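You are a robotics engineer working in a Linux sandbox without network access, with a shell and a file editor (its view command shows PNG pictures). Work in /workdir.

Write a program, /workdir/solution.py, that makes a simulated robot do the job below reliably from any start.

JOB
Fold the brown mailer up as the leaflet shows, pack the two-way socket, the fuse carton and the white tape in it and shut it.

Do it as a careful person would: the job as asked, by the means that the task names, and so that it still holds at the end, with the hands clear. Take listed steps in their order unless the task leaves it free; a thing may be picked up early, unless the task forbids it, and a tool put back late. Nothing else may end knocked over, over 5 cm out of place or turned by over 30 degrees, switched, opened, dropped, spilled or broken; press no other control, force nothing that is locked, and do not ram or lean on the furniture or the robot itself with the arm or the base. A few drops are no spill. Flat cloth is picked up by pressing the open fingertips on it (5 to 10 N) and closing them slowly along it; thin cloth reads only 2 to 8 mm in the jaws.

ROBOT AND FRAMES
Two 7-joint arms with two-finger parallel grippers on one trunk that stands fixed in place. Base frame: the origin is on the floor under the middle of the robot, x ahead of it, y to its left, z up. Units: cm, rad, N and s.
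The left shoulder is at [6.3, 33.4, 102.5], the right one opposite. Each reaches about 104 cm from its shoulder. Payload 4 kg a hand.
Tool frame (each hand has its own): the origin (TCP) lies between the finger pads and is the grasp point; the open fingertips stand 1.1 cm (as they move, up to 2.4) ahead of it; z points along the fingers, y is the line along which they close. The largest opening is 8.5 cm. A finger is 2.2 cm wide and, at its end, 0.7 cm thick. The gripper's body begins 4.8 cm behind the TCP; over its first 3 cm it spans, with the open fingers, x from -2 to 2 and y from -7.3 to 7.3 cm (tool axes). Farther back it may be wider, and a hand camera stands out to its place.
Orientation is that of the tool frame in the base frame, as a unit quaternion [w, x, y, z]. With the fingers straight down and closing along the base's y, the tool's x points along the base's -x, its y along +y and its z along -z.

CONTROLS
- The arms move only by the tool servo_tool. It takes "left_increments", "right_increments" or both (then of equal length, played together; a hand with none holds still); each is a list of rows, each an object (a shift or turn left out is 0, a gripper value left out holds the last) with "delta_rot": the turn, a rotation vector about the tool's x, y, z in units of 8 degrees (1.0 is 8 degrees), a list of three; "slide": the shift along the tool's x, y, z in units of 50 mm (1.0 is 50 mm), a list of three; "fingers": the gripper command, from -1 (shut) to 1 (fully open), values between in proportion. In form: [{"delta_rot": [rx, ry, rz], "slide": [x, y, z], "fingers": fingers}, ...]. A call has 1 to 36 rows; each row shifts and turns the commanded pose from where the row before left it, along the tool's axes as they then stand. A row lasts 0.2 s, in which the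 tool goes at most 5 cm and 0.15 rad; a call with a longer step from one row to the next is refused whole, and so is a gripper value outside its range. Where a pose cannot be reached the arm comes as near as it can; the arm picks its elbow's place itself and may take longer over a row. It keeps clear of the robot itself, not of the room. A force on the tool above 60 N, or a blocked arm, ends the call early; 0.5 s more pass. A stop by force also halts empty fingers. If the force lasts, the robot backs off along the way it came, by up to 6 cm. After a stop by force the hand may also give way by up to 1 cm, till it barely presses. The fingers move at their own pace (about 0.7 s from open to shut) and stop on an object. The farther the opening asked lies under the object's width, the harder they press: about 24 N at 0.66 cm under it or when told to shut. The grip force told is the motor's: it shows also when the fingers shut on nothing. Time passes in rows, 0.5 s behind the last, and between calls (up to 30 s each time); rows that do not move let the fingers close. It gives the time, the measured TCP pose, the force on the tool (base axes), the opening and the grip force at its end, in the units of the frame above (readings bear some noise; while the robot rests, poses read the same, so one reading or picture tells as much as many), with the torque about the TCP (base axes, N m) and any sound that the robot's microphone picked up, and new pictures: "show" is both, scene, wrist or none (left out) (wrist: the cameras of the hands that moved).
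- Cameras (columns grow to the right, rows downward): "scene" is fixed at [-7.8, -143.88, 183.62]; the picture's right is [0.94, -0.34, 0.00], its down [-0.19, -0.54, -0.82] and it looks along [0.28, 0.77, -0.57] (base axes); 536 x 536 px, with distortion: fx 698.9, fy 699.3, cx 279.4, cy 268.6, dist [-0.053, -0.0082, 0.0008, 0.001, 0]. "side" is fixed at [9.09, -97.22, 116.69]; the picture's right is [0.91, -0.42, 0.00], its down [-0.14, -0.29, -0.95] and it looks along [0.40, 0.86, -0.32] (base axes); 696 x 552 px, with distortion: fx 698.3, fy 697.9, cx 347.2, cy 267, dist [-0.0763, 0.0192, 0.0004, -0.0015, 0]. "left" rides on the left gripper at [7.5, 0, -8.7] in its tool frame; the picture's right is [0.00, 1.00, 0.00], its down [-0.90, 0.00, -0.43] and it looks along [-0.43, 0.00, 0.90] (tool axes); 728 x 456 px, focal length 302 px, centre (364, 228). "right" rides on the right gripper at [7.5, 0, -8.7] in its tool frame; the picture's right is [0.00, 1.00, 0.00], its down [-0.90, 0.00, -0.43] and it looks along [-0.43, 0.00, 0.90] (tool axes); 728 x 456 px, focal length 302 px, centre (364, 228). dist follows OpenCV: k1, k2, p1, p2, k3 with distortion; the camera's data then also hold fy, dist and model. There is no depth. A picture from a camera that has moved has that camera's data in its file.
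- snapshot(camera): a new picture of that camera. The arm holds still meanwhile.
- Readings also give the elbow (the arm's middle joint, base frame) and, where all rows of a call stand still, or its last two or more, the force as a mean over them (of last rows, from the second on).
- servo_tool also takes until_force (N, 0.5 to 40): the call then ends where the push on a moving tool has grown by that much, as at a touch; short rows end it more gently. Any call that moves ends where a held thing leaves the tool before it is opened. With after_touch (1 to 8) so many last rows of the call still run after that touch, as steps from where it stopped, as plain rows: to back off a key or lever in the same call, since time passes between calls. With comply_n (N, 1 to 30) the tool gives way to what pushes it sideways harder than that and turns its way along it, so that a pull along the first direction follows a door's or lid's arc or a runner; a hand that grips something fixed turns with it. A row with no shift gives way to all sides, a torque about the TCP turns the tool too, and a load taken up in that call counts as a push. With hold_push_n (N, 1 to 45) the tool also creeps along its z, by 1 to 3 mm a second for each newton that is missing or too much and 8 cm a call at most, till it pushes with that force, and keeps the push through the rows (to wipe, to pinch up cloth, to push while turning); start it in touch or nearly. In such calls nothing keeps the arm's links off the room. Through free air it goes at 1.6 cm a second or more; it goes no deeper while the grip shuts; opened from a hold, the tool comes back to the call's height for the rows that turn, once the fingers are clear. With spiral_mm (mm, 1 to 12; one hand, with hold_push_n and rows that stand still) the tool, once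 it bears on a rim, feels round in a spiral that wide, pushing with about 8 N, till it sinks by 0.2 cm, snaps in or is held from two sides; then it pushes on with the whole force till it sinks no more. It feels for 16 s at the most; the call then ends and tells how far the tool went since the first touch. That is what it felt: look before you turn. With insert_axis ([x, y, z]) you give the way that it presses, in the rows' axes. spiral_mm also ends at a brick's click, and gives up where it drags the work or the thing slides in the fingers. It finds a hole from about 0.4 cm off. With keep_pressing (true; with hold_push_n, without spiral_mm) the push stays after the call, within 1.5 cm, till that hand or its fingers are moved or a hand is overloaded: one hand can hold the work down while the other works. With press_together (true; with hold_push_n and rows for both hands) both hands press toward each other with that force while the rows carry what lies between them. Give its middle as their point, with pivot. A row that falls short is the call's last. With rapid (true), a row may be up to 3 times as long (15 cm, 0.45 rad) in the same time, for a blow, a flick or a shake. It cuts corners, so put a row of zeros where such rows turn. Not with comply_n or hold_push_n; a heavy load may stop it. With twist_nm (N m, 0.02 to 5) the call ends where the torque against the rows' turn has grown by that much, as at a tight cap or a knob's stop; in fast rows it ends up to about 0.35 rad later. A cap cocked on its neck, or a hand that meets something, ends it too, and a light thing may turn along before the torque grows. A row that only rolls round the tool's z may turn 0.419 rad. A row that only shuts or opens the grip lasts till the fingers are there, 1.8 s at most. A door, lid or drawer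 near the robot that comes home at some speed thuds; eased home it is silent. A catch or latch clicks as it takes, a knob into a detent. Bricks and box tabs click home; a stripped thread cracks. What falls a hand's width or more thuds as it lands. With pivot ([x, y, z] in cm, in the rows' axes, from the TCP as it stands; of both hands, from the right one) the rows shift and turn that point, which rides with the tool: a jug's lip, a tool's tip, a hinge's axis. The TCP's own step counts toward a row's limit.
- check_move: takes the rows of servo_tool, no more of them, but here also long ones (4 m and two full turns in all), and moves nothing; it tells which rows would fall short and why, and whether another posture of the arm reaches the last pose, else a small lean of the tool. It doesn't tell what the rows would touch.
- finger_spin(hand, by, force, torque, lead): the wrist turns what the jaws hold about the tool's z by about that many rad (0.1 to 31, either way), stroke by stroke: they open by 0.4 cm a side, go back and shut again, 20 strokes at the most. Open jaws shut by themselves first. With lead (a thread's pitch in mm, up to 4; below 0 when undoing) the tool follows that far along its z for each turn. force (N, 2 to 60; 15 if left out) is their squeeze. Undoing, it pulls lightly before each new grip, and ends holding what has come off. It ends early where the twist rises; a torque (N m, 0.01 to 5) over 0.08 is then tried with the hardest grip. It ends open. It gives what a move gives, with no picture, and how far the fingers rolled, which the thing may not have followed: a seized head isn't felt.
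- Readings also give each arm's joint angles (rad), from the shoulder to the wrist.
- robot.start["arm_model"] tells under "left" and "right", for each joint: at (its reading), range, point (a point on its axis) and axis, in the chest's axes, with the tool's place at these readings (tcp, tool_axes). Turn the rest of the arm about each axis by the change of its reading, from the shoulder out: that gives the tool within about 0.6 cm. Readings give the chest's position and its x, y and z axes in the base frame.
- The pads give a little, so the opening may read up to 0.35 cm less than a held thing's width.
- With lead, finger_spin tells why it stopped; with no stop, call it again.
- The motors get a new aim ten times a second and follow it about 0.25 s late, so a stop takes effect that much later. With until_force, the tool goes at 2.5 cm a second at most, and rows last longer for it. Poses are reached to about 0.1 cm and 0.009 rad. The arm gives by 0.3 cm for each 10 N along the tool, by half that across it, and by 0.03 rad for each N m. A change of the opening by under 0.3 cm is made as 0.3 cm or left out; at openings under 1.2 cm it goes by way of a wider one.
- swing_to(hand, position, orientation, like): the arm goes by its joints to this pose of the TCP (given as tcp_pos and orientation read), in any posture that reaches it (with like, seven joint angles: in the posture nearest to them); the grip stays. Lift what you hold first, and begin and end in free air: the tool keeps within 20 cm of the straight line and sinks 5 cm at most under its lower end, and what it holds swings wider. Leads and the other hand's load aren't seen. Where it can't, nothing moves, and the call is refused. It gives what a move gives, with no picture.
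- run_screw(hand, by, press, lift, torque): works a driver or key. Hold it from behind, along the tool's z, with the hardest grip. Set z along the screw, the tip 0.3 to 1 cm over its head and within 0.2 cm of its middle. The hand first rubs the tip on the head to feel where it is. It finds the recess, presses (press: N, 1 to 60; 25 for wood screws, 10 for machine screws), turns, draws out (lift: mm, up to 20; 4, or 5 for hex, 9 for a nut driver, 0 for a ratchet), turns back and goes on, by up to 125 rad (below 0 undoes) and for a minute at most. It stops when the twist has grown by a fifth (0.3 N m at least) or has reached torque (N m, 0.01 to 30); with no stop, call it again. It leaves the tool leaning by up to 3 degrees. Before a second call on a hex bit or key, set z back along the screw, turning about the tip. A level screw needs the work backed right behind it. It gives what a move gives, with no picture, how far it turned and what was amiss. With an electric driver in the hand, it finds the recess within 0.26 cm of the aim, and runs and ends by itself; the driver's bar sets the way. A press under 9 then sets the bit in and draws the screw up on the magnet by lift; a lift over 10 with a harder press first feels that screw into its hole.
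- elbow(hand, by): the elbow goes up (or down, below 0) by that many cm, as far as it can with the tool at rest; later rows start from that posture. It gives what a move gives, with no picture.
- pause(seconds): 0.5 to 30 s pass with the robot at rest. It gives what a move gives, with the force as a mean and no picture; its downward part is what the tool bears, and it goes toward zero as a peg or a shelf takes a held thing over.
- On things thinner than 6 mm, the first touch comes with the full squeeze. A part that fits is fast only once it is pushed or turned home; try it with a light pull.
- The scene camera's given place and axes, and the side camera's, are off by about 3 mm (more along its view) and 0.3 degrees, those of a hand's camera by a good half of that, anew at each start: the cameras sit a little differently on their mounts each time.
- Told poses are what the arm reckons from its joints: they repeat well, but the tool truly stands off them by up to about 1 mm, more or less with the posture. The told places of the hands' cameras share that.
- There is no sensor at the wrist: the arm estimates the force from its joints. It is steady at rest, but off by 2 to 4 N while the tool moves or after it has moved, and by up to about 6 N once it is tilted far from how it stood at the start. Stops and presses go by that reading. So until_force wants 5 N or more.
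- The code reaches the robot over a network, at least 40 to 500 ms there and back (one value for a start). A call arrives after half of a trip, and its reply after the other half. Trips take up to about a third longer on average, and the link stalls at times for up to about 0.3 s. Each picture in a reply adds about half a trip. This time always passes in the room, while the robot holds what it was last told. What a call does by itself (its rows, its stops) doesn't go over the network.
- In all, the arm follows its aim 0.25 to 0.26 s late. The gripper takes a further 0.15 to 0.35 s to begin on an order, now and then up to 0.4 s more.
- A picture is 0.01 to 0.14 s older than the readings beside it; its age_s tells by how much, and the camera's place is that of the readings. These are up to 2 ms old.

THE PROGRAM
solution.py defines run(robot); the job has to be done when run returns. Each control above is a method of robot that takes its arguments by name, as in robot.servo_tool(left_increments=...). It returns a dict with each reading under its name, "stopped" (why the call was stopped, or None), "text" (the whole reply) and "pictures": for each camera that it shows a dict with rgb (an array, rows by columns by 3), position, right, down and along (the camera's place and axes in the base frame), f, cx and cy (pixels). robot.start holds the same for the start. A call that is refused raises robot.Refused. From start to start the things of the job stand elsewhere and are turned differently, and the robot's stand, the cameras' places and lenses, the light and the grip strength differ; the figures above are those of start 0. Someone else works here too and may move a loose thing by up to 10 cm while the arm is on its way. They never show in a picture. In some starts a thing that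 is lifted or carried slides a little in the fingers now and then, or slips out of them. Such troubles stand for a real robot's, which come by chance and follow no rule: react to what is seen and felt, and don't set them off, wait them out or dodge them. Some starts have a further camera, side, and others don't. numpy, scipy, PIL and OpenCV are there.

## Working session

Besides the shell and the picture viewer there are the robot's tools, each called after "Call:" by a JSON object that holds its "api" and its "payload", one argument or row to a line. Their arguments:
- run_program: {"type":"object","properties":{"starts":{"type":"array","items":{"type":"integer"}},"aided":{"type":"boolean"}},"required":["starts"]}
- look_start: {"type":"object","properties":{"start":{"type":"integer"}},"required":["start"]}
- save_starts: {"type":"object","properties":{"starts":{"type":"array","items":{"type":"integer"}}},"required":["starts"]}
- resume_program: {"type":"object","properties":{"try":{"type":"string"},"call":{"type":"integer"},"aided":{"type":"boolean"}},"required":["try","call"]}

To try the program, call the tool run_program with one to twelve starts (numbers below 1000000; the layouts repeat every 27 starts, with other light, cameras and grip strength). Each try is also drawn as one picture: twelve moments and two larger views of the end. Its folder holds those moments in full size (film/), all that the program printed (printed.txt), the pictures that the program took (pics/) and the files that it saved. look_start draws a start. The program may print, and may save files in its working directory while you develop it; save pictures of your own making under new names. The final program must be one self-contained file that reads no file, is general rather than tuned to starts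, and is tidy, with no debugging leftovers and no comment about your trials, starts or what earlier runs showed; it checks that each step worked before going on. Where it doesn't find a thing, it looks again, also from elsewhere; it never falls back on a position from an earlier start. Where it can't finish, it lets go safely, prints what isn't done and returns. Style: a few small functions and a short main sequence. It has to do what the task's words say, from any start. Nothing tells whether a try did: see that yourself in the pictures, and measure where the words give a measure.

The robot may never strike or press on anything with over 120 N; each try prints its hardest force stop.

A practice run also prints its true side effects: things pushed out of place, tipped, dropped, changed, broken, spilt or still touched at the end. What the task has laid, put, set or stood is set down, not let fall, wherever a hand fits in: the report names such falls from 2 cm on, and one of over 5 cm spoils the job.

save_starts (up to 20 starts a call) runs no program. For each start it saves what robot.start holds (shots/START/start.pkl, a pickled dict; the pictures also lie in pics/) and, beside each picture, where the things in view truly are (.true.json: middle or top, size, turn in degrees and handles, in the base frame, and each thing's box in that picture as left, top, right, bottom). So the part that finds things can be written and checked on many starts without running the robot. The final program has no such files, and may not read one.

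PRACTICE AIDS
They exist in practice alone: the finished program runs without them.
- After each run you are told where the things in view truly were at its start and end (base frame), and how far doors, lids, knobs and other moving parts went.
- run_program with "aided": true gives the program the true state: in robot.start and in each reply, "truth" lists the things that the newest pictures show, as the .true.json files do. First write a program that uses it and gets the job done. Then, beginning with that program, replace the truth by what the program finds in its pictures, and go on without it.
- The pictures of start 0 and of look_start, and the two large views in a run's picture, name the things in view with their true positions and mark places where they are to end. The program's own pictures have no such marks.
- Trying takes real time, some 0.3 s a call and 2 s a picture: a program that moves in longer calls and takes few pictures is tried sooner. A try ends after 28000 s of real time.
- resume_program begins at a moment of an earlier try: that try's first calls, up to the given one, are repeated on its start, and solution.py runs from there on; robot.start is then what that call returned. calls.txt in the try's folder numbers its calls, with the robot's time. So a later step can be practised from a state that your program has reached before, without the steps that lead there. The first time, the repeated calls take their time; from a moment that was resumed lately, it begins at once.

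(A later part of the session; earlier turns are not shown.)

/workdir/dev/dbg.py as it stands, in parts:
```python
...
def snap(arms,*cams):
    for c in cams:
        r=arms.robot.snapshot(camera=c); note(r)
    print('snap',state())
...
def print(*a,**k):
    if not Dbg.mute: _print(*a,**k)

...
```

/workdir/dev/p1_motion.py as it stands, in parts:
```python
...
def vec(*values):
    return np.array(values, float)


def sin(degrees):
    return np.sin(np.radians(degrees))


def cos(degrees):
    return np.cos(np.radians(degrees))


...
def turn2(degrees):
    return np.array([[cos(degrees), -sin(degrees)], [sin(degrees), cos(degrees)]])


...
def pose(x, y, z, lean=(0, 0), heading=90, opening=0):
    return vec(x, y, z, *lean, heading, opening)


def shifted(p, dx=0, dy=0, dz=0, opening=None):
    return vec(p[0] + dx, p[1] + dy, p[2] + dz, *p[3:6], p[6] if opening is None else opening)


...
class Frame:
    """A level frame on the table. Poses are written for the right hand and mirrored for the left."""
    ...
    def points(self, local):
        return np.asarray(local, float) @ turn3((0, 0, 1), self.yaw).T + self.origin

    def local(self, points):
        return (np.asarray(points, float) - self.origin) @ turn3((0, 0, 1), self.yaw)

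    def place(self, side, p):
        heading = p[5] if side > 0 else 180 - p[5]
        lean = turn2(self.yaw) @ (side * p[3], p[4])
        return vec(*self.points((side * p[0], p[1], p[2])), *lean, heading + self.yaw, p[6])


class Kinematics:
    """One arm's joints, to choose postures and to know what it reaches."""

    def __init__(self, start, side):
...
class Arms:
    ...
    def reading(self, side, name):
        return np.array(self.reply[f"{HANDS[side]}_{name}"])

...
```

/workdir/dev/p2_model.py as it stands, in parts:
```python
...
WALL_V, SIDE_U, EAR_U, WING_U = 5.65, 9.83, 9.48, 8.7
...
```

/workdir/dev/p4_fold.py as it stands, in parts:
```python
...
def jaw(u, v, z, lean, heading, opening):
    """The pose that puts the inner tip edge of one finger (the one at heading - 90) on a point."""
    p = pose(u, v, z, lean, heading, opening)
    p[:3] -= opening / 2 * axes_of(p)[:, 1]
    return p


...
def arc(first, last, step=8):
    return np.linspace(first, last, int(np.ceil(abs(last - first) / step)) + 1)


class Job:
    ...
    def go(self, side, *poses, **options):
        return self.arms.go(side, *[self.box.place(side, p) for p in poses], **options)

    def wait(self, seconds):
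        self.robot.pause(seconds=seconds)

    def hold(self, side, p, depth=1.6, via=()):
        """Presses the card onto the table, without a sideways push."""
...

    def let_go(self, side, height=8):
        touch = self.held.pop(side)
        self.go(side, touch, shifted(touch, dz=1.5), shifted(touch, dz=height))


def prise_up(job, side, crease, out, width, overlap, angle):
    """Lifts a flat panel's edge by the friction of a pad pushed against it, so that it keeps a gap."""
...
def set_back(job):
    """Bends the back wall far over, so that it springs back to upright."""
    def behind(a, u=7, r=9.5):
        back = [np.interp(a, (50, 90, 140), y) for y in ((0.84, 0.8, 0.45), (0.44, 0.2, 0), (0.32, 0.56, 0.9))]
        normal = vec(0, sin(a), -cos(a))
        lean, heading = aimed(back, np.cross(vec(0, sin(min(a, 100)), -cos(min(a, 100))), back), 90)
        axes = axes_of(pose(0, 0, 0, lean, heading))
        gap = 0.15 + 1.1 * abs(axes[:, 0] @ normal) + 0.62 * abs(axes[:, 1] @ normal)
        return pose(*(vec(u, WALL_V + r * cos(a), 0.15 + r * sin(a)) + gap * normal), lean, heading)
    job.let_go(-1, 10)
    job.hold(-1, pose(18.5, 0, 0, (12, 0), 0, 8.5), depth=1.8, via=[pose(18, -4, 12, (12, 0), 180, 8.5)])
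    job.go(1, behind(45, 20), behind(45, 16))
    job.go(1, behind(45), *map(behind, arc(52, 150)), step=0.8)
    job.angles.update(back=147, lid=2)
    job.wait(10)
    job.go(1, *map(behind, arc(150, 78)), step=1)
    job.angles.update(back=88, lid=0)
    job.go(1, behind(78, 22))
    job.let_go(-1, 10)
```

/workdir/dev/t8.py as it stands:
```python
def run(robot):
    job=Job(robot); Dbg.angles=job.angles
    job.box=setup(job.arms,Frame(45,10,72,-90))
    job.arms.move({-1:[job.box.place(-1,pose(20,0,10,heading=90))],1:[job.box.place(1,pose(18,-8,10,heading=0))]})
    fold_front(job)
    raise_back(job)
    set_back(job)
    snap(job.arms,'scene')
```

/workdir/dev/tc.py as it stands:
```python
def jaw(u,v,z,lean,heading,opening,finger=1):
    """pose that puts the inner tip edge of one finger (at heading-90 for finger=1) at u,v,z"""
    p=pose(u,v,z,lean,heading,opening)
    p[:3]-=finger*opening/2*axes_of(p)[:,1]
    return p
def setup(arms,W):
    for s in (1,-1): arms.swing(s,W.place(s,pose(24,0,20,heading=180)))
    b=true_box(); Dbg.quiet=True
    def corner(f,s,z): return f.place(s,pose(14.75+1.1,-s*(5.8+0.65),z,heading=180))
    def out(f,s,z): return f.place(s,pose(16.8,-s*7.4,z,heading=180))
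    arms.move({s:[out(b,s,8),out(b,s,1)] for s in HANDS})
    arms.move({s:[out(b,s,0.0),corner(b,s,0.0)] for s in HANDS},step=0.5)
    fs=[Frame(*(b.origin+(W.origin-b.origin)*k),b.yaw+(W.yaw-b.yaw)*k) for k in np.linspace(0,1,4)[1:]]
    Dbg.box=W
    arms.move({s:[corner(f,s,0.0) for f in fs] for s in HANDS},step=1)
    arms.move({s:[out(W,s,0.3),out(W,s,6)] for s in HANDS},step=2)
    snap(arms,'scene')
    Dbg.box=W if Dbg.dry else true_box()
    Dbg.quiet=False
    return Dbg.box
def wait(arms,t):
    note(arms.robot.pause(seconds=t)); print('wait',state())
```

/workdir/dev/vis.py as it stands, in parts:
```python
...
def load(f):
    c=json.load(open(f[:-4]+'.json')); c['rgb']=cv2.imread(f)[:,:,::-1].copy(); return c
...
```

Call:
{"api": "resume_program", "payload": {
  "try": "021_start1",
  "call": 7,
  "aided": true
}}

```text
start 1: the program ran to its end; ended at 198 s after 47 calls; force stops 0; side effects: none; picture: runs/025_start1/film.png
truly, at the start (base frame, cm): brown mailer middle [47.3, 12.1, 72.2], turned -94.0 degrees; two-way socket middle [40.6, -16.3, 73.0], turned 0.0 degrees; brown mailer inside top [47.7, 12.0, 72.3], turned -94.0 degrees; fuse carton middle [57.7, -16.8, 72.9], turned 133.0 degrees; white tape middle [58.2, 37.5, 72.9], turned 35.0 degrees; brown mailer left inner wall middle [48.5, 31.9, 72.2], turned to -0.0 degrees (shut 90.0, open 0.0); brown mailer left wall top middle [48.3, 28.5, 72.2], turned to -0.0 degrees (shut 90.0, open 0.0); brown mailer left outer wall middle [48.1, 25.0, 72.2], turned to 0.0 degrees (shut 90.0, open 0.0); brown mailer left back ear middle [56.7, 23.5, 72.2], turned to -0.0 degrees (shut 90.0, open 0.0); brown mailer right inner wall middle [46.1, -7.8, 72.2], turned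 to -0.0 degrees (shut 90.0, open 0.0); brown mailer left front ear middle [39.4, 24.6, 72.2], turned to -0.0 degrees (shut 90.0, open 0.0); brown mailer right wall top middle [46.3, -4.4, 72.2], turned to -0.0 degrees (shut 90.0, open 0.0); brown mailer right outer wall middle [46.5, -0.9, 72.2], turned to 0.0 degrees (shut 90.0, open 0.0); brown mailer left lid wing middle [65.4, 22.0, 72.2], turned to -0.0 degrees (shut 90.0, open 0.0); brown mailer right front ear middle [37.9, 0.6, 72.2], turned to -0.0 degrees (shut 90.0, open 0.0); brown mailer right back ear middle [55.2, -0.5, 72.2], turned to -0.0 degrees (shut 90.0, open 0.0)
truly, at the end (base frame, cm): brown mailer middle [45.1, 10.0, 72.2], turned -90.0 degrees; two-way socket middle [40.6, -16.3, 73.0], turned 0.0 degrees; brown mailer inside top [45.5, 10.0, 72.3], turned -90.0 degrees; fuse carton middle [57.7, -16.8, 72.9], turned 133.0 degrees; white tape middle [58.2, 37.5, 72.9], turned 35.0 degrees; brown mailer left lid wing middle [51.3, 21.1, 83.9], turned to 0.2 degrees (shut 90.0, open 0.0); brown mailer left inner wall middle [45.0, 29.9, 72.1], turned to 0.9 degrees (shut 90.0, open 0.0); brown mailer left wall top middle [45.0, 26.5, 72.2], turned to -1.0 degrees (shut 90.0, open 0.0); brown mailer left back ear middle [51.0, 22.1, 75.1], turned to -1.1 degrees (shut 90.0, open 0.0); brown mailer left front ear middle [38.6, 21.9, 75.1], turned to -11.8 degrees (shut 90.0, open 0.0); brown mailer left outer wall middle [45.0, 23.0, 72.2], turned to 0.1 degrees (shut 90.0, open 0.0); brown mailer right lid wing middle [51.0, -0.9, 83.9], turned to 12.3 degrees (shut 90.0, open 0.0); brown mailer right inner wall middle [45.3, -9.9, 72.2], turned to -0.0 degrees (shut 90.0, open 0.0); brown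 mailer right back ear middle [51.2, -1.9, 75.1], turned to -1.1 degrees (shut 90.0, open 0.0); brown mailer right wall top middle [45.2, -6.5, 72.2], turned to 0.0 degrees (shut 90.0, open 0.0); brown mailer right outer wall middle [45.2, -3.0, 72.2], turned to 0.0 degrees (shut 90.0, open 0.0)
truly, parts that move: brown mailer left inner wall turns from 90 (shut) to 0 (open) degrees: -0 at the start, -0 to 1.1 on the way, 0.9 at the end; brown mailer left wall top turns from 90 (shut) to 0 (open) degrees: -0 at the start, -1 to -0 on the way, -1 at the end; brown mailer left outer wall turns from 90 (shut) to 0 (open) degrees: 0 at the start, 0 to 0.1 on the way, 0.1 at the end; brown mailer left back ear turns from 90 (shut) to 0 (open) degrees: -0 at the start, -13 to 0.2 on the way, -1.1 at the end; brown mailer right inner wall turns from 90 (shut) to 0 (open) degrees: -0 at the start, -0 to -0 on the way, -0 at the end; brown mailer left front ear turns from 90 (shut) to 0 (open) degrees: -0 at the start, -25.8 to -0 on the way, -11.8 at the end; brown mailer right wall top turns from 90 (shut) to 0 (open) degrees: -0 at the start, -0 to -0 on the way, 0 at the end; brown mailer right outer wall turns from 90 (shut) to 0 (open) degrees: 0 at the start, 0 to 0 on the way, 0 at the end
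#10  l e(-0.00,-0.04,1.48) F(-6,-10,34) M(0.0,0.1) y0 
#11  l e(0.32,0.53,1.47) F(-0,-2,30) M(0.0,0.1) y0 
#12  r e(0.00,-0.08,-0.05) F(-0,1,-0) M(0.0,0.1) y0 
#13  r e(-0.02,-1.00,-0.09) F(0,-16,5) M(0.0,0.1) y0 
#14  r e(0.06,-0.89,-0.18) F(2,-13,2) M(0.0,0.2) y0 fw=32
#16  r e(-0.02,0.03,-0.10) F(0,2,-1) M(0.0,0.2) y0 fw=14
#17  r e(0.01,0.05,-0.09) F(1,-0,0) w3.00 M(0.0,0.2) y0 fw=14
#19  r e(-0.07,-0.18,0.44) F(2,-6,12) w3.08 M(0.0,0.2) y0 fw=144 lfe=-18 rfe=-18
#21  r e(-0.04,0.04,-0.05) F(1,2,1) w3.00 M(0.0,0.2) y0 fw=87 lfe=-12 rfe=-12
#22  r e(0.04,-0.04,-0.07) F(0,1,1) M(0.0,0.2) y0 fw=87 lfe=-12 rfe=-12
#23  l e(0.04,-0.07,-0.13) F(0,-2,2) M(0.0,0.2) y0 fw=87 lfe=-12 rfe=-12
#24  l e(0.10,-0.01,-0.12) F(-0,-1,1) M(0.0,0.2) y0 rfe=-12
#25  l e(0.10,-0.03,1.24) F(-4,-8,24) M(0.0,0.2) y0 rfe=-12
#26  l e(0.32,0.44,1.25) F(-1,0,20) M(0.0,0.2) y0 rfe=-12
#27  r e(0.05,0.00,0.01) F(-0,0,0) M(0.0,0.2) y0 
#28  r e(0.36,0.04,-0.02) F(7,1,2) M(0.0,0.2) y0 
#29  r e(0.47,0.02,-0.23) F(7,1,-1) M(0.0,0.2) y0 rwing=32
#31  r e(0.07,0.02,-0.04) F(-0,1,0) M(0.0,0.2) y0 rwing=14
#32  l e(0.05,-0.09,-0.12) F(-2,-0,-0) M(0.0,0.2) y0 rwing=14
#33  l e(0.04,-0.06,-0.02) F(-0,-1,-0) M(0.0,0.2) y0 fw=87 lfe=-12 rwing=14
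#34  l e(0.03,0.00,0.97) F(-4,-4,25) M(0.0,0.2) y0 fw=87 lfe=-12 rwing=14
#35  l e(0.26,0.26,0.98) F(-2,-1,22) M(0.0,0.2) y0 fw=87 lfe=-12 rwing=14
#36  r e(0.07,0.01,-0.08) F(-0,1,3) M(0.0,0.2) y0 fw=87 lfe=-12 rfe=-12 rwing=14
#37  r e(0.20,0.11,-0.20) F(3,2,0) M(0.0,0.2) y1 bw=8 fw=87 lfe=-12 lid=4 rwing=20
#38  r e(0.11,0.04,-0.12) F(0,4,2) M(0.0,0.2) y1 bw=97 fw=87 lfe=-12 lid=7 rfe=-12 rwing=16
#40  r e(0.06,-0.03,-0.12) F(0,-0,2) M(0.0,0.2) y1 bw=51 fw=87 lfe=-12 rwing=16
#41  r e(-0.10,-0.02,-0.10) F(2,0,3) M(0.0,0.2) y1 bw=51 fw=87 lfe=-12 rfe=-12 rwing=16
#42  l e(0.02,-0.03,-0.07) F(-0,1,-1) M(0.0,0.2) y1 bw=51 fw=87 lfe=-12 rwing=16
#44  l e(-0.05,-0.00,0.01) F(-1,-0,-0) M(0.0,0.2) y1 lfe=-12 rwing=16
#45  l e(-0.00,0.04,1.63) F(-1,-7,43) M(0.0,0.2) y1 lfe=-12 rwing=16
#46  l e(0.06,0.41,1.65) F(1,-0,41) M(0.0,0.2) y1 lfe=-12 rwing=16
#47  r e(0.06,-0.02,-0.14) F(2,0,3) M(0.0,0.2) y1 lfe=-12 rwing=16
#49  r e(0.04,0.40,0.23) F(-0,8,7) M(0.0,0.2) y1 lbe=-5 lfe=-12 lid=19 rbe=-5 rfe=-12 rwing=13
#51  r e(0.10,-0.00,0.04) F(0,0,3) M(0.0,0.1) y0 bw=84 lfe=-12 lid=6 rwing=12
#52  r e(-0.04,-0.03,-0.13) F(0,1,3) M(0.0,0.1) y0 lfe=-12 rwing=12
#53  l e(0.01,-0.01,0.00) F(-1,0,-1) M(0.0,0.1) y0 lfe=-12 rwing=12
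snap M(0.0,0.1) y0 lfe=-12 rwing=12
```

```bash
cd /workdir && python3 - <<'E'
s=open('dev/p4_fold.py').read()
s=s.replace("""    def behind(a, u=7, r=9.5):
""","""    def behind(a, u=7):
        r = np.interp(a, (60, 100), (9.5, 5.7))
""").replace("depth=1.8, via","depth=1.3, via")
s=s.replace("""    def let_go(self""","""    def park(self, side, heading, opening=0):
        \"\"\"Takes a hand out beside the box, where it has room to turn.\"\"\"
        now = self.box.unplace(side, self.arms.told[side])
        self.go(side, vec(27, now[1], max(now[2], 10), *now[3:]), pose(27, -3, 12, (0, 0), heading, opening))

    def let_go(self""")
s+='''

def fold_ears(job, side):
    def beside(end, a, spare=0):
        gap = 0.15 + spare + 1.1 * abs(cos(a)) + 0.31 * abs(sin(a))
        return pose(EAR_U + 3.8 * cos(a) + gap * sin(a), end * (WALL_V - 3.8 * sin(a) + gap * cos(a)), 2.4, (60, 0))
    job.park(-side, 270, 4)
    job.park(side, 90)
    job.hold(-side, pose(2, -0.7, 0, (0, 0), 270, 4), depth=1.0, via=[pose(2, -2, 12, (0, 0), 270, 4)])
    for end, name in ((1, "back ear"), (-1, "front ear")):
        start = beside(end, -20, 0.5)
        job.go(side, shifted(start, dx=9, dz=5), shifted(start, dx=4, dz=1))
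        job.go(side, start, *[beside(end, a) for a in arc(-10, 146)], step=0.8)
        job.angles[name, side] = 142
        job.wait(10)
        job.go(side, *[beside(end, a) for a in arc(146, 70)], step=1)
        job.angles[name, side] = 88
        job.go(side, shifted(beside(end, 70), dx=8, dz=4))
    job.let_go(-side, 12)


def fold_side(job, side):
    """Raises the outer wall, rolls the inner wall over it and pinches the two till the tabs catch."""
    def finger(u, z, lean, opening=0):
        return jaw(u, -0.4, z, (lean, 0), 270, opening)

    def raising(a):
        return finger(SIDE_U + 10.6 * cos(a), 10.6 * sin(a), np.interp(a, (5, 90), (50, 20)))

    def rolling(a):
        r, lean = np.interp(a, (90, 180), (4.6, 3.6)), np.interp(a, (30, 110, 170), (20, 14, 0))
        gap = 0.15 + 0.65 * max(cos(a + lean), 0)
        u, z = 9.4 - r * sin(a) + gap * cos(a), 6.6 + r * cos(a) + gap * sin(a)
        return finger(u, z, lean, np.interp(a, (30, 80), (0, 1)) * (10.05 - u) / cos(lean))
    job.park(side, 90, 8.5)
    job.park(-side, 270)
    job.hold(-side, pose(3.6, -0.4, 0, (0, 0), 270), depth=1.2, via=[pose(3.6, -2, 12, (0, 0), 270)])
    prise_up(job, side, (16.5, -0.4), 0, 6.45, 0.9, 60)
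    job.angles.update({("top", side): 13, ("inner", side): 13})
    job.park(side, 270)
    job.go(side, finger(25, 4, 50), finger(24, 0.7, 50))
    job.go(side, finger(21, 0.7, 50), *map(raising, arc(8, 100)), step=1)
    job.angles.update({("outer", side): 85, ("top", side): 25, ("inner", side): 25})
    job.go(side, *map(rolling, arc(40, 90)), step=0.7)
    job.angles.update({("outer", side): 90, ("top", side): 45, ("inner", side): 45})
    job.go(side, *map(rolling, arc(90, 130)), step=0.7)
    job.angles.update({("top", side): 65, ("inner", side): 65})
    job.go(side, *map(rolling, arc(130, 178)), step=0.7)
    job.angles.update({("top", side): 90, ("inner", side): 90})
    job.go(side, pose(9.5, -0.4, 3, (0, 0), 270, 0.3))
    job.wait(5)
    job.go(side, pose(9.5, -0.4, 3, (0, 0), 270, 3))
    job.go(side, pose(9.5, -0.4, 10, (0, 0), 270, 3))
    job.let_go(-side, 12)
'''
open('dev/p4_fold.py','w').write(s)
s=open('dev/p1_motion.py').read()
s=s.replace("""        return vec(*self.points((side * p[0], p[1], p[2])), *lean, heading + self.yaw, p[6])
""","""        return vec(*self.points((side * p[0], p[1], p[2])), *lean, heading + self.yaw, p[6])

    def unplace(self, side, p):
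        (u, v, z), lean, heading = self.local(p[:3]), turn2(-self.yaw) @ p[3:5], p[5] - self.yaw
        return vec(side * u, v, z, side * lean[0], lean[1], heading if side > 0 else 180 - heading, p[6])
""")
open('dev/p1_motion.py','w').write(s)
s=open('dev/t8.py').read()
s=s.replace("    snap(job.arms,'scene')","    snap(job.arms,'scene')\n    fold_ears(job,1); fold_ears(job,-1)\n    snap(job.arms,'scene','side')\n    fold_side(job,1)\n    snap(job.arms,'scene','side')")
open('dev/t8.py','w').write(s)
E
R="'025_start1',44" dev/mk p1_motion.py p2_model.py p4_fold.py dbg.py tc.py t8.py && python3 dev/fake.py 1 | tail -n +17
```

```text
#56  {'l': 'j7=2.98'}
#62  r/rbackear:-0.1(pad+) r/rwing:-0.1(base) 
#64  r/rbackear:-0.1(pad-) r/rwing:-0.1(base) 
#67  r/rfrontear:-0.1(pad+) r/rbackear:1.0(knuck-) 
#69  r/rfrontear:-0.1(pad-) r/rbackear:1.0(knuck-) 
#73  {'l': 'j7=2.97'}
#78  l/lbackear:-0.1(fing-) l/lwing:0.4(base) 
#80  l/lbackear:-0.1(pad+) l/lwing:0.4(base) 
#83  l/lfrontear:-0.1(fing+) l/lbackear:1.0(knuck+) 
#85  l/lfrontear:-0.1(pad+) l/lbackear:1.0(knuck+) 
#91  {'l': 'j7=2.96'}
#93  l/lfrontear:1.0(coup+) 
#94  l/lfrontear:1.0(coup+) 
#95  l/lfrontear:1.0(coup+) 
#96  l/lfrontear:1.0(coup+) r/rfrontear:1.0(coup-) 
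#97  r/rfrontear:0.5(pad-) l/lfrontear:1.0(coup+) r/rwing:0.8(cam) r/rbackear:0.8(pad-) 
#99  r/rfrontear:0.8(pad-) r/rbackear:1.0(pad-) l/lfrontear:1.0(coup+) 
#100  l/lfrontear:1.0(coup+) 
#101  l/lfrontear:1.0(coup+) {'r': 'j7=3.05'}
#102  r/rinner:-0.1(pad+) l/lfrontear:1.0(coup+) {'r': 'j7=2.94'}
#103  r/rinner:-0.1(pad+) l/lfrontear:1.0(coup+) HANDS:1.2(l.driv-/r.fing+) r/router:-0.1(pad-) r/rtop:-0.1(pad-) r/rfrontear:0.3(pad-) r/rbackear:0.4(pad-) 
#104  HANDS:1.2(l.driv-/r.fing+) r/rfrontear:0.2(pad-) r/rbackear:0.2(pad-) r/router:0.0(pad-) r/rtop:0.4(pad-) r/rinner:-0.1(pad+) l/rinner:0.7(driv-) l/lfrontear:1.0(coup+) 
#105  HANDS:1.6(l.driv-/r.fing+) r/rfrontear:0.2(pad-) r/rbackear:0.2(pad-) r/router:0.1(pad-) r/rtop:-0.0(pad+) r/rinner:-0.1(fing+) l/lfrontear:1.0(coup+) 
#106  r/rfrontear:-0.1(pad-) r/rbackear:-0.1(pad-) r/router:-0.1(pad-) r/rtop:-0.1(pad-) r/rinner:-0.1(pad+) l/lfrontear:1.0(coup+) 
#108  HANDS:2.1(l.driv-/r.coup+) r/rfrontear:0.6(pad-) r/rbackear:0.6(pad-) r/router:0.4(pad-) r/rtop:0.4(pad+) r/rinner:0.4(pad+) l/lfrontear:1.0(coup+) 
#109  HANDS:2.0(l.wrist/r.driv+) r/router:1.0(pad-) r/rtop:1.0(pad+) r/rinner:1.0(pad+) l/lfrontear:1.0(coup+) 
#110  HANDS:1.0(l.driv-/r.driv+) 
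time 366.29999999999995 calls 112
```

```bash
cd /workdir && python3 - <<'E'
s=open('dev/p4_fold.py').read()
s=s.replace("""        return pose(EAR_U + 3.8 * cos(a) + gap * sin(a), end * (WALL_V - 3.8 * sin(a) + gap * cos(a)), 2.4, (60, 0))
""","""        way = np.interp(a, (40, 110), (0, -18)) if end > 0 else 0
        return pose(EAR_U + 3.8 * cos(a) + gap * sin(a), end * (WALL_V - 3.8 * sin(a) + gap * cos(a)), 2.4,
                    (63 * cos(way), 63 * sin(way)), 90 + way)
""")
s=s.replace("job.park(-side, 270, 4)","job.park(-side, 240, 4)").replace("job.park(-side, 270)","job.park(-side, 240)").replace("job.park(side, 270)","job.park(side, 180)")
s=s.replace("""    def finger(u, z, lean, opening=0):
        return jaw(u, -0.4, z, (lean, 0), 270, opening)
""","""    def finger(u, z, lean, heading=180, opening=0):
        return jaw(u, -0.8, z, (lean, 0), heading, opening)
""")
s=s.replace("np.interp(a, (5, 90), (50, 20)))","np.interp(a, (5, 90), (50, 24)),\n                      np.interp(a, (25, 85), (180, 270)))")
s=s.replace("(30, 110, 170), (20, 14, 0)","(30, 110, 170), (24, 16, 0)").replace("return finger(u, z, lean, np.interp","return finger(u, z, lean, 270, np.interp")
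s=s.replace("pose(3.6, -0.4,","pose(3.6, -0.8,").replace("(16.5, -0.4), 0, 6.45, 0.9, 60","(16.5, -0.8), 0, 6.45, 0.9, 56").replace("pose(9.5, -0.4,","pose(9.5, -0.8,")
s=s.replace("finger(24, 0.7, 50)","finger(24, 1, 50)").replace("finger(21, 0.7, 50)","finger(21.3, 1, 50)")
s=s.replace("""    job.go(side, pose(9.5, -0.8, 10, (0, 0), 270, 3))
""","""    job.go(side, pose(9.5, -0.8, 10, (0, 0), 270, 3))
    job.park(side, 240)
""")
s=s.replace("pose(27, -3, 12, (0, 0), heading, opening))","pose(27, -3, 12, (0, 0), heading, opening))").replace("vec(27, now[1], max(now[2], 10), *now[3:])","pose(27, now[1], max(now[2], 10), now[3:5], min(now[5], 245), now[6])")
open('dev/p4_fold.py','w').write(s)
s=open('dev/t8.py').read()
s=s.replace("Frame(45,10,72,-90)","Frame(*eval(os.environ.get('W','45,10')),72,-90)")
open('dev/t8.py','w').write(s)
E
R="'025_start1',44" dev/mk p1_motion.py p2_model.py p4_fold.py dbg.py tc.py t8.py && python3 dev/fake.py 1 | tail -n +17 | sed 's/l\/lfrontear:[01]...coup+. //' | awk 'NF>1'; for w in 38,0 48,0; do echo $w; W=$w python3 dev/fake.py 1 | grep -o "^#[0-9]*\|{.*}" | grep -B1 "{" | paste - - | head -30; done; python3 -c "
import pickle;print(pickle.load(open('shots/1/start.pkl','rb'))['arm_model']['right']['range'])"
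```

```text
#61  r/table:0.8(driv+) r/rbackear:-0.1(pad+) 
#63  r/table:0.8(driv+) r/rbackear:0.0(pad-) 
#66  r/table:0.8(driv+) r/rfrontear:-0.1(fing-) r/rbackear:1.0(knuck-) 
#68  r/table:0.8(driv+) r/rfrontear:-0.1(pad-) r/rbackear:1.0(pad+) 
#77  l/table:0.8(driv-) l/lbackear:-0.1(pad-) 
#79  l/table:0.8(driv-) l/lbackear:0.0(pad+) 
#82  l/table:0.8(driv-) l/lfrontear:-0.1(pad+) l/lbackear:1.0(knuck+) 
#84  l/table:0.8(driv-) l/lfrontear:-0.1(pad+) l/lbackear:1.0(pad-) 
#95  r/rfrontear:1.0(coup-) 
#96  r/rfrontear:0.4(pad-) r/rwing:0.5(cam) r/rbackear:0.9(pad-) 
#98  r/rfrontear:1.0(pad-) r/rwing:1.0(cam) 
#101  r/rinner:-0.1(pad+) 
#102  r/rinner:-0.1(pad-) HANDS:1.3(l.driv-/r.fing+) r/rtop:-0.1(pad-) r/rfrontear:0.2(pad-) r/router:-0.1(pad-) r/rbackear:0.3(pad-) 
#103  HANDS:1.2(l.driv-/r.fing+) r/rfrontear:0.2(pad-) r/rbackear:0.2(pad-) r/router:0.0(pad-) r/rtop:0.5(pad-) r/rinner:-0.1(fing+) l/rinner:0.6(driv-) 
#104  HANDS:1.7(l.driv-/r.fing+) r/rfrontear:0.2(pad-) r/rbackear:0.3(pad-) r/router:0.1(pad-) r/rtop:-0.0(pad+) r/rinner:-0.1(fing+) 
#105  r/rfrontear:-0.1(pad-) r/rbackear:0.0(pad-) r/router:-0.1(pad-) r/rtop:-0.1(pad-) r/rinner:-0.1(pad+) 
#107  HANDS:2.1(l.driv-/r.coup+) r/rfrontear:0.6(pad-) r/rbackear:0.6(pad-) r/router:0.4(pad-) r/rtop:0.4(pad+) r/rinner:0.4(pad+) 
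#108  HANDS:2.0(l.wrist/r.driv+) r/router:1.0(pad-) r/rtop:1.0(pad+) r/rinner:1.0(pad+) 
time 362.09999999999997 calls 112
38,0
#17	{'r': 'j4=2.46'}
#18	{'r': 'j4=2.41'}
--	#38
{'r': 'j7=2.95'}	#40
{'r': 'j7=2.95'}	
48,0
#47	{'r': 'j6=1.95'}
#48	{'r': 'j6=1.93'}
[[-3.05433, 3.05433], [-2.19911, 2.19911], [-3.05433, 3.05433], [0.03491, 2.53073], [-3.05433, 3.05433], [-2.04204, 2.04204], [-3.05433, 3.05433]]
```

Call:
{"api": "resume_program", "payload": {
  "try": "025_start1",
  "call": 44,
  "aided": true
}}

```text
start 1: the program ran to its end; ended at 418 s after 68 calls; force stops 0; side effects: none; picture: runs/026_start1/film.png
truly, at the start (base frame, cm): brown mailer middle [47.3, 12.1, 72.2], turned -94.0 degrees; two-way socket middle [40.6, -16.3, 73.0], turned 0.0 degrees; brown mailer inside top [47.7, 12.0, 72.3], turned -94.0 degrees; fuse carton middle [57.7, -16.8, 72.9], turned 133.0 degrees; white tape middle [58.2, 37.5, 72.9], turned 35.0 degrees; brown mailer left inner wall middle [48.5, 31.9, 72.2], turned to -0.0 degrees (shut 90.0, open 0.0); brown mailer left wall top middle [48.3, 28.5, 72.2], turned to -0.0 degrees (shut 90.0, open 0.0); brown mailer left outer wall middle [48.1, 25.0, 72.2], turned to 0.0 degrees (shut 90.0, open 0.0); brown mailer left back ear middle [56.7, 23.5, 72.2], turned to -0.0 degrees (shut 90.0, open 0.0); brown mailer right inner wall middle [46.1, -7.8, 72.2], turned to -0.0 degrees (shut 90.0, open 0.0); brown mailer left front ear middle [39.4, 24.6, 72.2], turned to -0.0 degrees (shut 90.0, open 0.0); brown mailer right wall top middle [46.3, -4.4, 72.2], turned to -0.0 degrees (shut 90.0, open 0.0); brown mailer right outer wall middle [46.5, -0.9, 72.2], turned to 0.0 degrees (shut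 90.0, open 0.0); brown mailer left lid wing middle [65.4, 22.0, 72.2], turned to -0.0 degrees (shut 90.0, open 0.0); brown mailer right front ear middle [37.9, 0.6, 72.2], turned to -0.0 degrees (shut 90.0, open 0.0); brown mailer right back ear middle [55.2, -0.5, 72.2], turned to -0.0 degrees (shut 90.0, open 0.0)
truly, at the end (base frame, cm): brown mailer middle [45.0, 10.1, 72.1], turned -90.0 degrees; two-way socket middle [40.2, -17.7, 73.0], turned -8.0 degrees; brown mailer inside top [45.4, 10.1, 72.3], turned -90.0 degrees; fuse carton middle [57.4, -13.1, 72.9], turned 129.0 degrees; white tape middle [58.2, 37.5, 72.9], turned 35.0 degrees; brown mailer lid middle [52.8, 10.1, 83.7], turned to 0.7 degrees (shut 90.0, open 0.0); brown mailer left lid wing middle [52.8, 21.1, 83.8], turned to 0.2 degrees (shut 90.0, open 0.0); brown mailer tuck flap middle [54.2, 10.1, 91.9], turned to 0.1 degrees (shut 90.0, open 0.0); brown mailer left front ear middle [41.3, 19.8, 75.5], turned to 83.7 degrees (shut 90.0, open 0.0); brown mailer front wall middle [38.8, 10.1, 75.2], turned to 80.4 degrees (shut 90.0, open 0.0); brown mailer left back ear middle [48.7, 20.0, 75.6], turned to 80.9 degrees (shut 90.0, open 0.0); brown mailer back wall middle [51.2, 10.1, 75.3], turned to 79.2 degrees (shut 90.0, open 0.0); brown mailer right wall top middle [45.0, -4.4, 76.9], turned to 13.6 degrees (shut 90.0, open 0.0); brown mailer right inner wall middle [45.0, -2.6, 79.6], turned to 70.0 degrees (shut 90.0, open 0.0); brown mailer right lid wing middle [52.2, -0.8, 83.9], turned to 15.5 degrees (shut 90.0, open 0.0); brown mailer left outer wall middle [45.0, 23.1, 72.2], turned to 0.1 degrees (shut 90.0, open 0.0)
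truly, parts that move: brown mailer left inner wall turns from 90 (shut) to 0 (open) degrees: -0 at the start, -0 to 0.8 on the way, 0.6 at the end; brown mailer left wall top turns from 90 (shut) to 0 (open) degrees: -0 at the start, -0.7 to -0 on the way, -0.6 at the end; brown mailer left outer wall turns from 90 (shut) to 0 (open) degrees: 0 at the start, 0 to 0.1 on the way, 0.1 at the end; brown mailer left back ear turns from 90 (shut) to 0 (open) degrees: -0 at the start, -18.4 to 137.5 on the way, 80.9 at the end; brown mailer right inner wall turns from 90 (shut) to 0 (open) degrees: -0 at the start, -0 to 125.1 on the way, 70 at the end; brown mailer left front ear turns from 90 (shut) to 0 (open) degrees: -0 at the start, -25.8 to 142.5 on the way, 83.7 at the end; brown mailer right wall top turns from 90 (shut) to 0 (open) degrees: -0 at the start, -0.3 to 31.6 on the way, 13.6 at the end; brown mailer right outer wall turns from 90 (shut) to 0 (open) degrees: 0 at the start, 0 to 94.8 on the way, 45.2 at the end
81 lfe=84 rbe=80 rfe=83
  !! ['stopped in row 3 (right hand): the held thing left the tool; the commanded pose is now the measured one']
#86  r e(0.11,0.00,-7.70) F(1,-0,1) w4.01 M(0.0,0.0) y0 bw=81 fw=82 lfe=84 rbe=80 rfe=83 rwing=16
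snap M(0.0,0.0) y0 bw=81 fw=82 lfe=84 rbe=80 rfe=83 rwing=16
#89  r e(-0.04,-0.03,0.01) F(1,2,-0) M(0.0,0.0) y0 lbe=81 lfe=84 rfe=83 rwing=16
#90  l e(-0.10,-0.03,-0.04) F(-1,-1,-0) M(0.0,0.0) y0 lfe=84 rbe=80 rfe=83 rwing=16
#91  l e(-0.02,-0.06,-0.04) F(-1,-0,1) M(0.0,0.0) y0 bw=81 fw=82 lbe=81 lfe=84 rbe=80 rfe=83
#92  l e(-0.06,0.06,1.13) F(-3,-6,26) M(0.0,0.0) y0 bw=81 fw=82 lbe=81 lfe=84 rbe=80 rfe=83
#93  l e(0.14,0.40,1.13) F(-1,1,23) M(0.0,0.0) y0 bw=81 fw=82 lbe=81 lfe=84 rbe=80 rfe=83
#94  r e(-0.00,-0.00,0.07) F(-2,-1,1) M(0.0,0.0) y0 bw=81 fw=82 lbe=81 lfe=84 rbe=80 rfe=83
#95  r e(0.77,0.03,-0.01) F(12,-0,3) M(0.0,0.0) y0 bw=81 fw=82 lbe=81 lfe=84 rbe=80 rfe=83
#96  r e(0.26,0.01,0.23) F(6,0,4) M(-0.2,0.0) y0 bw=81 fw=82 lbe=81 lfe=84 rbe=80 rfe=83 riw=50 rwing=16 rwt=12
#98  r e(-0.08,-0.04,0.14) F(-2,1,-0) M(-0.2,0.0) y0 bw=81 fw=82 lbe=81 lfe=84 rbe=80 rfe=82 riw=26
#99  r e(-0.02,-0.08,0.10) F(1,1,1) M(-0.2,0.0) y0 bw=81 fw=82 lbe=81 lfe=84 rbe=80 rfe=82 riw=26
#100  r e(-0.41,0.09,1.06) F(-3,2,27) M(-0.2,0.0) y0 bw=81 fw=82 lbe=81 lfe=84 rfe=82 riw=26
#101  r e(-0.01,-0.04,0.09) F(3,-0,3) M(-0.1,0.0) y0 bw=80 fw=82 lbe=81 lfe=84 rbe=86 rfe=87 riw=48 rwing=16 row=77 rwt=10
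#102  r e(0.26,0.08,0.31) F(6,-0,9) w5.72 M(-0.1,0.0) y0 bw=79 fw=81 lbe=81 lfe=84 rbe=106 rfe=112 riw=72 rwing=16 row=93 rwt=18
#103  r e(-0.03,0.12,1.50) F(10,-5,29) w5.28 M(-0.2,0.0) y0 bw=79 fw=81 lbe=81 lfe=84 rbe=122 rfe=131 riw=92 rwing=16 row=95 rwt=16
#104  r e(-1.93,0.11,2.52) F(-14,-4,37) w3.48 M(-0.1,0.0) y0 bw=79 fw=81 lbe=81 lfe=84 rbe=120 rfe=127 riw=100 rwing=16 row=94 rwt=9
#105  r e(-1.79,0.12,2.52) F(-13,-5,38) w3.44 M(-0.1,0.0) y0 bw=79 fw=80 lbe=81 lfe=84 rbe=118 rfe=125 riw=103 rwing=16 row=94 rwt=6
#107  r e(-0.30,-0.01,0.17) F(-3,2,5) w3.08 M(-0.1,0.0) y0 bw=79 fw=80 lbe=81 lfe=84 rbe=90 rfe=90 riw=125 rwing=16 row=90 rwt=32
#108  r e(0.01,-0.01,0.03) F(2,1,0) w3.00 M(-0.1,0.0) y0 bw=79 fw=80 lbe=81 lfe=84 rbe=80 rfe=83 riw=70 rwing=16 row=54 rwt=14
#109  r e(-0.07,0.03,0.03) F(0,2,-1) M(-0.1,0.0) y0 bw=79 fw=80 lbe=81 lfe=84 rbe=80 rfe=83 row=45
#110  l e(-0.04,0.02,-0.02) F(-1,1,-1) M(-0.1,0.0) y0 bw=79 fw=80 lbe=81 lfe=84 riw=70 rwing=16 rwt=14
snap M(-0.1,0.0) y0 bw=79 fw=80 lbe=81 lfe=84 riw=70 rwing=16 rwt=14
```

```bash
cd /workdir && head -40 runs/026_start1/printed.txt; ls runs/026_start1/pics runs/026_start1/film
```

```text
#45  l e(0.02,0.01,1.18) F(-2,-4,31) M(0.0,0.2) y1 lfe=-12 rwing=16
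#46  l e(0.12,0.25,1.18) F(1,-0,30) M(0.0,0.2) y1 lfe=-12 rwing=16
#47  r e(0.02,-0.05,-0.18) F(1,0,3) M(0.0,0.2) y1 lfe=-12 rwing=16
#49  r e(0.06,0.72,0.61) F(2,10,11) M(0.0,0.0) y0 bw=140 lbe=-6 lfe=-12 rbe=-6 rfe=-12 rwing=16
#51  r e(0.01,-0.01,-0.02) F(1,-0,3) M(0.0,0.0) y0 bw=85 lbe=-7 lfe=-12 rbe=-7 rwing=16
#52  r e(-0.02,-0.07,-0.05) F(1,1,2) M(0.0,0.0) y0 lbe=-7 lfe=-12 rbe=-7 rwing=16
#53  l e(0.03,-0.02,0.02) F(-1,-2,-2) M(0.0,0.0) y0 lbe=-7 lfe=-12 rbe=-7 rwing=16
snap M(0.0,0.0) y0 lbe=-7 lfe=-12 rbe=-7 rwing=16
#55  l e(0.02,0.01,-0.02) F(-2,-1,-1) w4.12 M(0.0,0.0) y0 lfe=-12 rbe=-7 rfe=-12 rwing=16
#56  r e(-0.05,-0.02,-0.08) F(1,0,-0) M(0.0,0.0) y0 lbe=-7 lfe=-12 rfe=-12 rwing=16
#57  l e(0.03,0.04,-0.07) F(-1,-0,1) w4.12 M(0.0,0.0) y0 bw=85 fw=87 lbe=-7 lfe=-12 rbe=-7 rfe=-12
#58  l e(0.02,0.10,0.90) F(-4,-6,21) w4.08 M(0.0,0.0) y0 bw=85 fw=87 lbe=-7 lfe=-12 rbe=-7 rfe=-12
#59  l e(0.24,0.47,0.90) F(-0,-1,18) w4.08 M(0.0,0.0) y0 bw=85 fw=87 lbe=-7 lfe=-12 rbe=-7 rfe=-12
#60  r e(0.15,-0.03,-0.09) F(-1,1,3) M(0.0,0.0) y0 bw=85 fw=87 lbe=-7 lfe=-12 rbe=-7 rwing=16
#61  r e(0.10,0.02,-0.11) F(2,-1,2) M(0.0,0.0) y0 bw=83 fw=87 lfe=-12 rbe=136 rfe=-12 rwing=16
#63  r e(0.11,-0.00,-0.10) F(-1,1,4) M(0.0,0.0) y0 bw=82 fw=86 lbe=-7 lfe=-12 rbe=80 rfe=-12 rwing=16
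#64  r e(0.17,-0.05,-0.14) F(-2,2,2) M(0.0,0.0) y0 bw=82 fw=86 lbe=-7 lfe=-12 rbe=80 rwing=16
#65  r e(0.08,-0.06,-0.23) F(2,-1,5) M(0.0,0.0) y0 bw=82 fw=86 lbe=-7 lfe=-12 rbe=80 rfe=-12
#66  r e(0.06,-0.07,-0.22) F(2,2,3) M(0.0,0.0) y0 bw=82 fw=85 lbe=-7 lfe=-12 rbe=80 rfe=141
#68  r e(0.14,-0.02,-0.19) F(-2,0,4) M(0.0,0.0) y0 bw=82 fw=82 lbe=-7 lfe=-12 rbe=80 rfe=83
#69  r e(0.05,0.02,-0.17) F(1,2,2) M(0.0,0.0) y0 bw=82 fw=82 lbe=-7 lfe=-12 rbe=80 rfe=83
  !! ['stopped in row 4 (left hand): the held thing left the tool; the commanded pose is now the measured one']
#70  l e(-0.03,0.06,-6.83) F(0,-1,1) w3.95 M(0.0,0.0) y0 bw=82 fw=82 lbe=-7 lfe=-12 rbe=80 rfe=83
#71  r e(0.08,-0.07,0.02) F(1,0,1) w4.01 M(0.0,0.0) y0 bw=82 fw=82 lbe=-7 lfe=-12 rbe=80 rfe=83 rwing=16
#72  l e(-0.00,-0.03,0.02) F(0,-0,-0) M(0.0,0.0) y0 lbe=-7 lfe=-12 rfe=83 rwing=16
#73  r e(0.11,-0.04,-0.01) F(1,-0,0) w4.01 M(0.0,0.0) y0 bw=82 fw=82 lbe=-7 lfe=-12 rbe=80 rfe=83 rwing=16
#74  r e(0.07,-0.03,0.90) F(5,-3,16) w4.16 M(0.0,0.0) y0 bw=82 fw=82 lbe=-7 lfe=-12 rbe=80 rfe=83 rwing=16
#75  r e(-0.16,0.18,0.93) F(2,0,15) w4.12 M(-0.1,0.0) y0 bw=82 fw=82 lbe=-7 lfe=-12 rbe=80 rfe=83 rwing=16
#76  l e(0.02,-0.08,-0.03) F(-3,-1,3) M(-0.1,0.0) y0 bw=82 fw=82 lbe=-7 rbe=80 rfe=83
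#77  l e(-0.03,-0.03,-0.04) F(-5,-1,2) M(-0.1,0.0) y0 bw=84 fw=82 lbe=138 lfe=-12 rbe=80 rfe=83
#79  l e(0.01,-0.07,-0.10) F(-2,1,2) M(-0.1,0.0) y0 bw=81 fw=82 lbe=81 lfe=-12 rbe=80 rfe=83
#80  l e(-0.15,-0.07,-0.05) F(-3,-0,1) M(-0.1,0.0) y0 bw=81 fw=82 lbe=81 rbe=80 rfe=83
#81  l e(0.03,-0.07,-0.13) F(-3,1,4) M(-0.1,0.0) y0 bw=81 fw=82 lbe=81 lfe=-12 rbe=80 rfe=83
#82  l e(-0.00,-0.07,-0.09) F(-6,2,2) M(-0.1,0.0) y0 bw=81 fw=84 lbe=81 lfe=142 rbe=80 rfe=83
#84  l e(-0.03,-0.02,-0.11) F(-3,0,2) M(-0.1,0.0) y0 bw=81 fw=82 lbe=81 lfe=84 rbe=80 rfe=83
#85  l e(-0.03,-0.04,-0.10) F(-3,0,2) M(-0.1,0.0) y0 bw=81 fw=82 lbe=81 lfe=84 rbe=80 rfe=83
  !! ['stopped in row 3 (right hand): the held thing left the tool; the commanded pose is now the measured one']
#86  r e(0.11,0.00,-7.70) F(1,-0,1) w4.01 M(0.0,0.0) y0 bw=81 fw=82 lfe=84 rbe=80 rfe=83 rwing=16
snap M(0.0,0.0) y0 bw=81 fw=82 lfe=84 rbe=80 rfe=83 rwing=16
#89  r e(-0.04,-0.03,0.01) F(1,2,-0) M(0.0,0.0) y0 lbe=81 lfe=84 rfe=83 rwing=16
runs/026_start1/film:
00_26s.png
01_47s.png
02_76s.png
03_97s.png
04_117s.png
05_149s.png
06_187s.png
07_224s.png
08_274s.png
09_332s.png
10_377s.png
11_418s.png

runs/026_start1/pics:
078_scene.json
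078_scene.png
119_scene.json
119_scene.png
120_side.json
120_side.png
146_scene.json
146_scene.png
147_side.json
147_side.png
```

View /workdir/runs/026_start1/film.png

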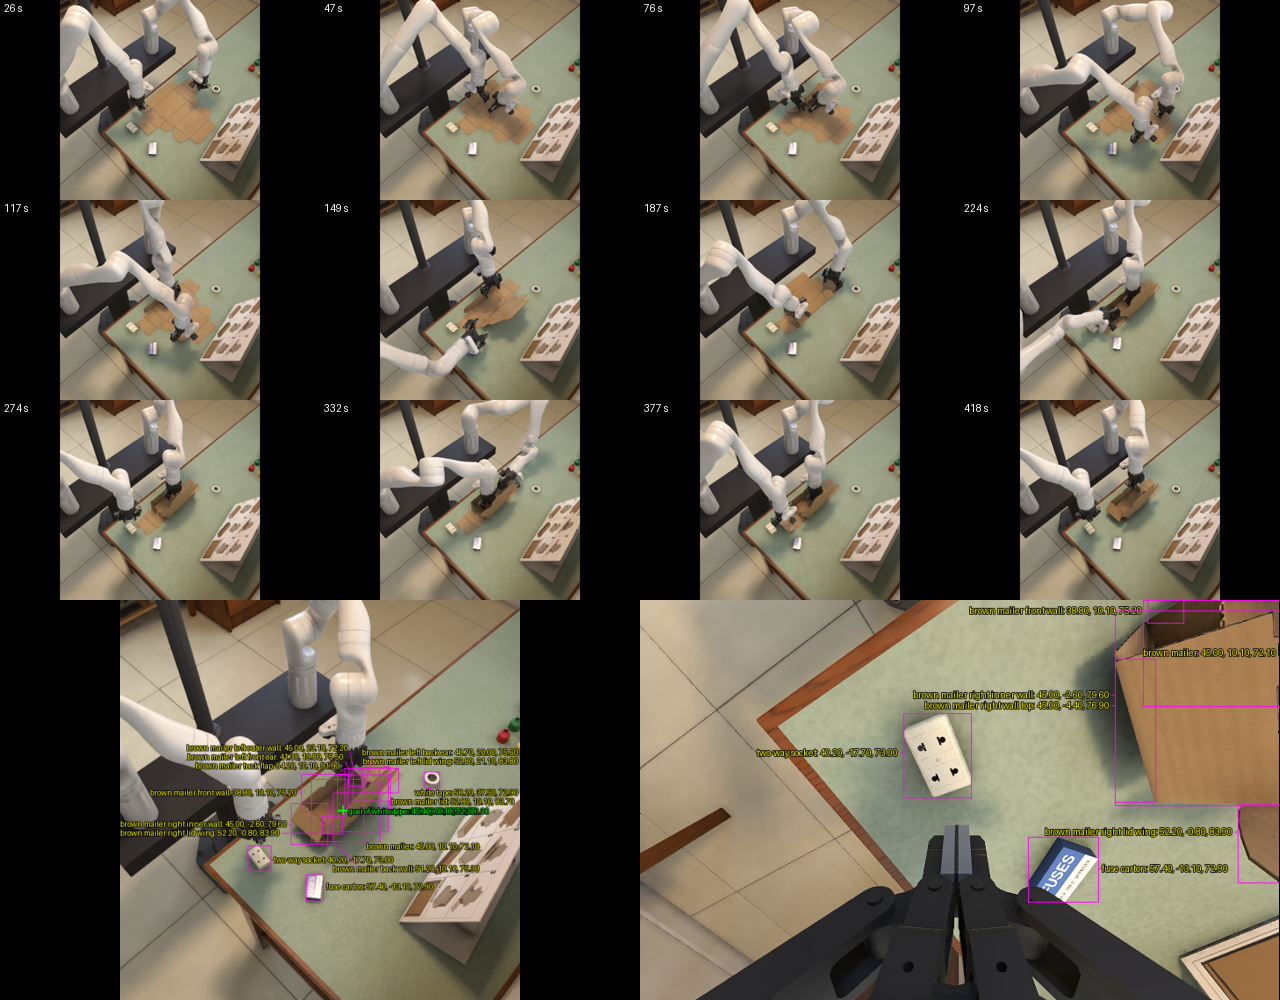

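```bash
cd /workdir && cp dev/p4_fold.py dev/p4_v1.py && python3 - <<'E'
s=open('dev/p4_v1.py').read()
s=s.replace("""    job.go(side, pose(9.5, -0.8, 10, (0, 0), 270, 3))
    job.park(side, 240)
    job.let_go(-side, 12)
""","""    for w in (2.4,1.8,1.3,0.9,0.0):
        job.go(side, pose(9.5, -0.8, 3, (0, 0), 270, w))
        print(job.arms.reading(1,'grip_force'))
    snap(job.arms,'right','left')
    for z in (2.6,2.2,1.8):
        job.go(side, pose(9.5, -0.8, z, (0, 0), 270, 0),step=0.3)
    wait(job.arms,10)
    job.go(side, pose(9.5, -0.8, 2.4, (0, 0), 270, 1.6))
    job.go(side, pose(9.5, -0.8, 2.4, (0, 0), 270, 3))
    snap(job.arms,'right','left')
""")
open('dev/p4_v1.py','w').write(s)
E
R="'026_start1',107" dev/mk p1_motion.py p2_model.py p4_v1.py dbg.py tc.py t8.py && sed -n 105,110p runs/026_start1/calls.txt; tail -3 runs/026_start1/calls.txt
```

```text
105 400.8 s servo_tool
106 406.7 s pause
107 409.9 s servo_tool
108 411.3 s servo_tool
109 414.2 s servo_tool
110 416.2 s servo_tool
110 416.2 s servo_tool
111 416.6 s snapshot
112 417.3 s snapshot
```

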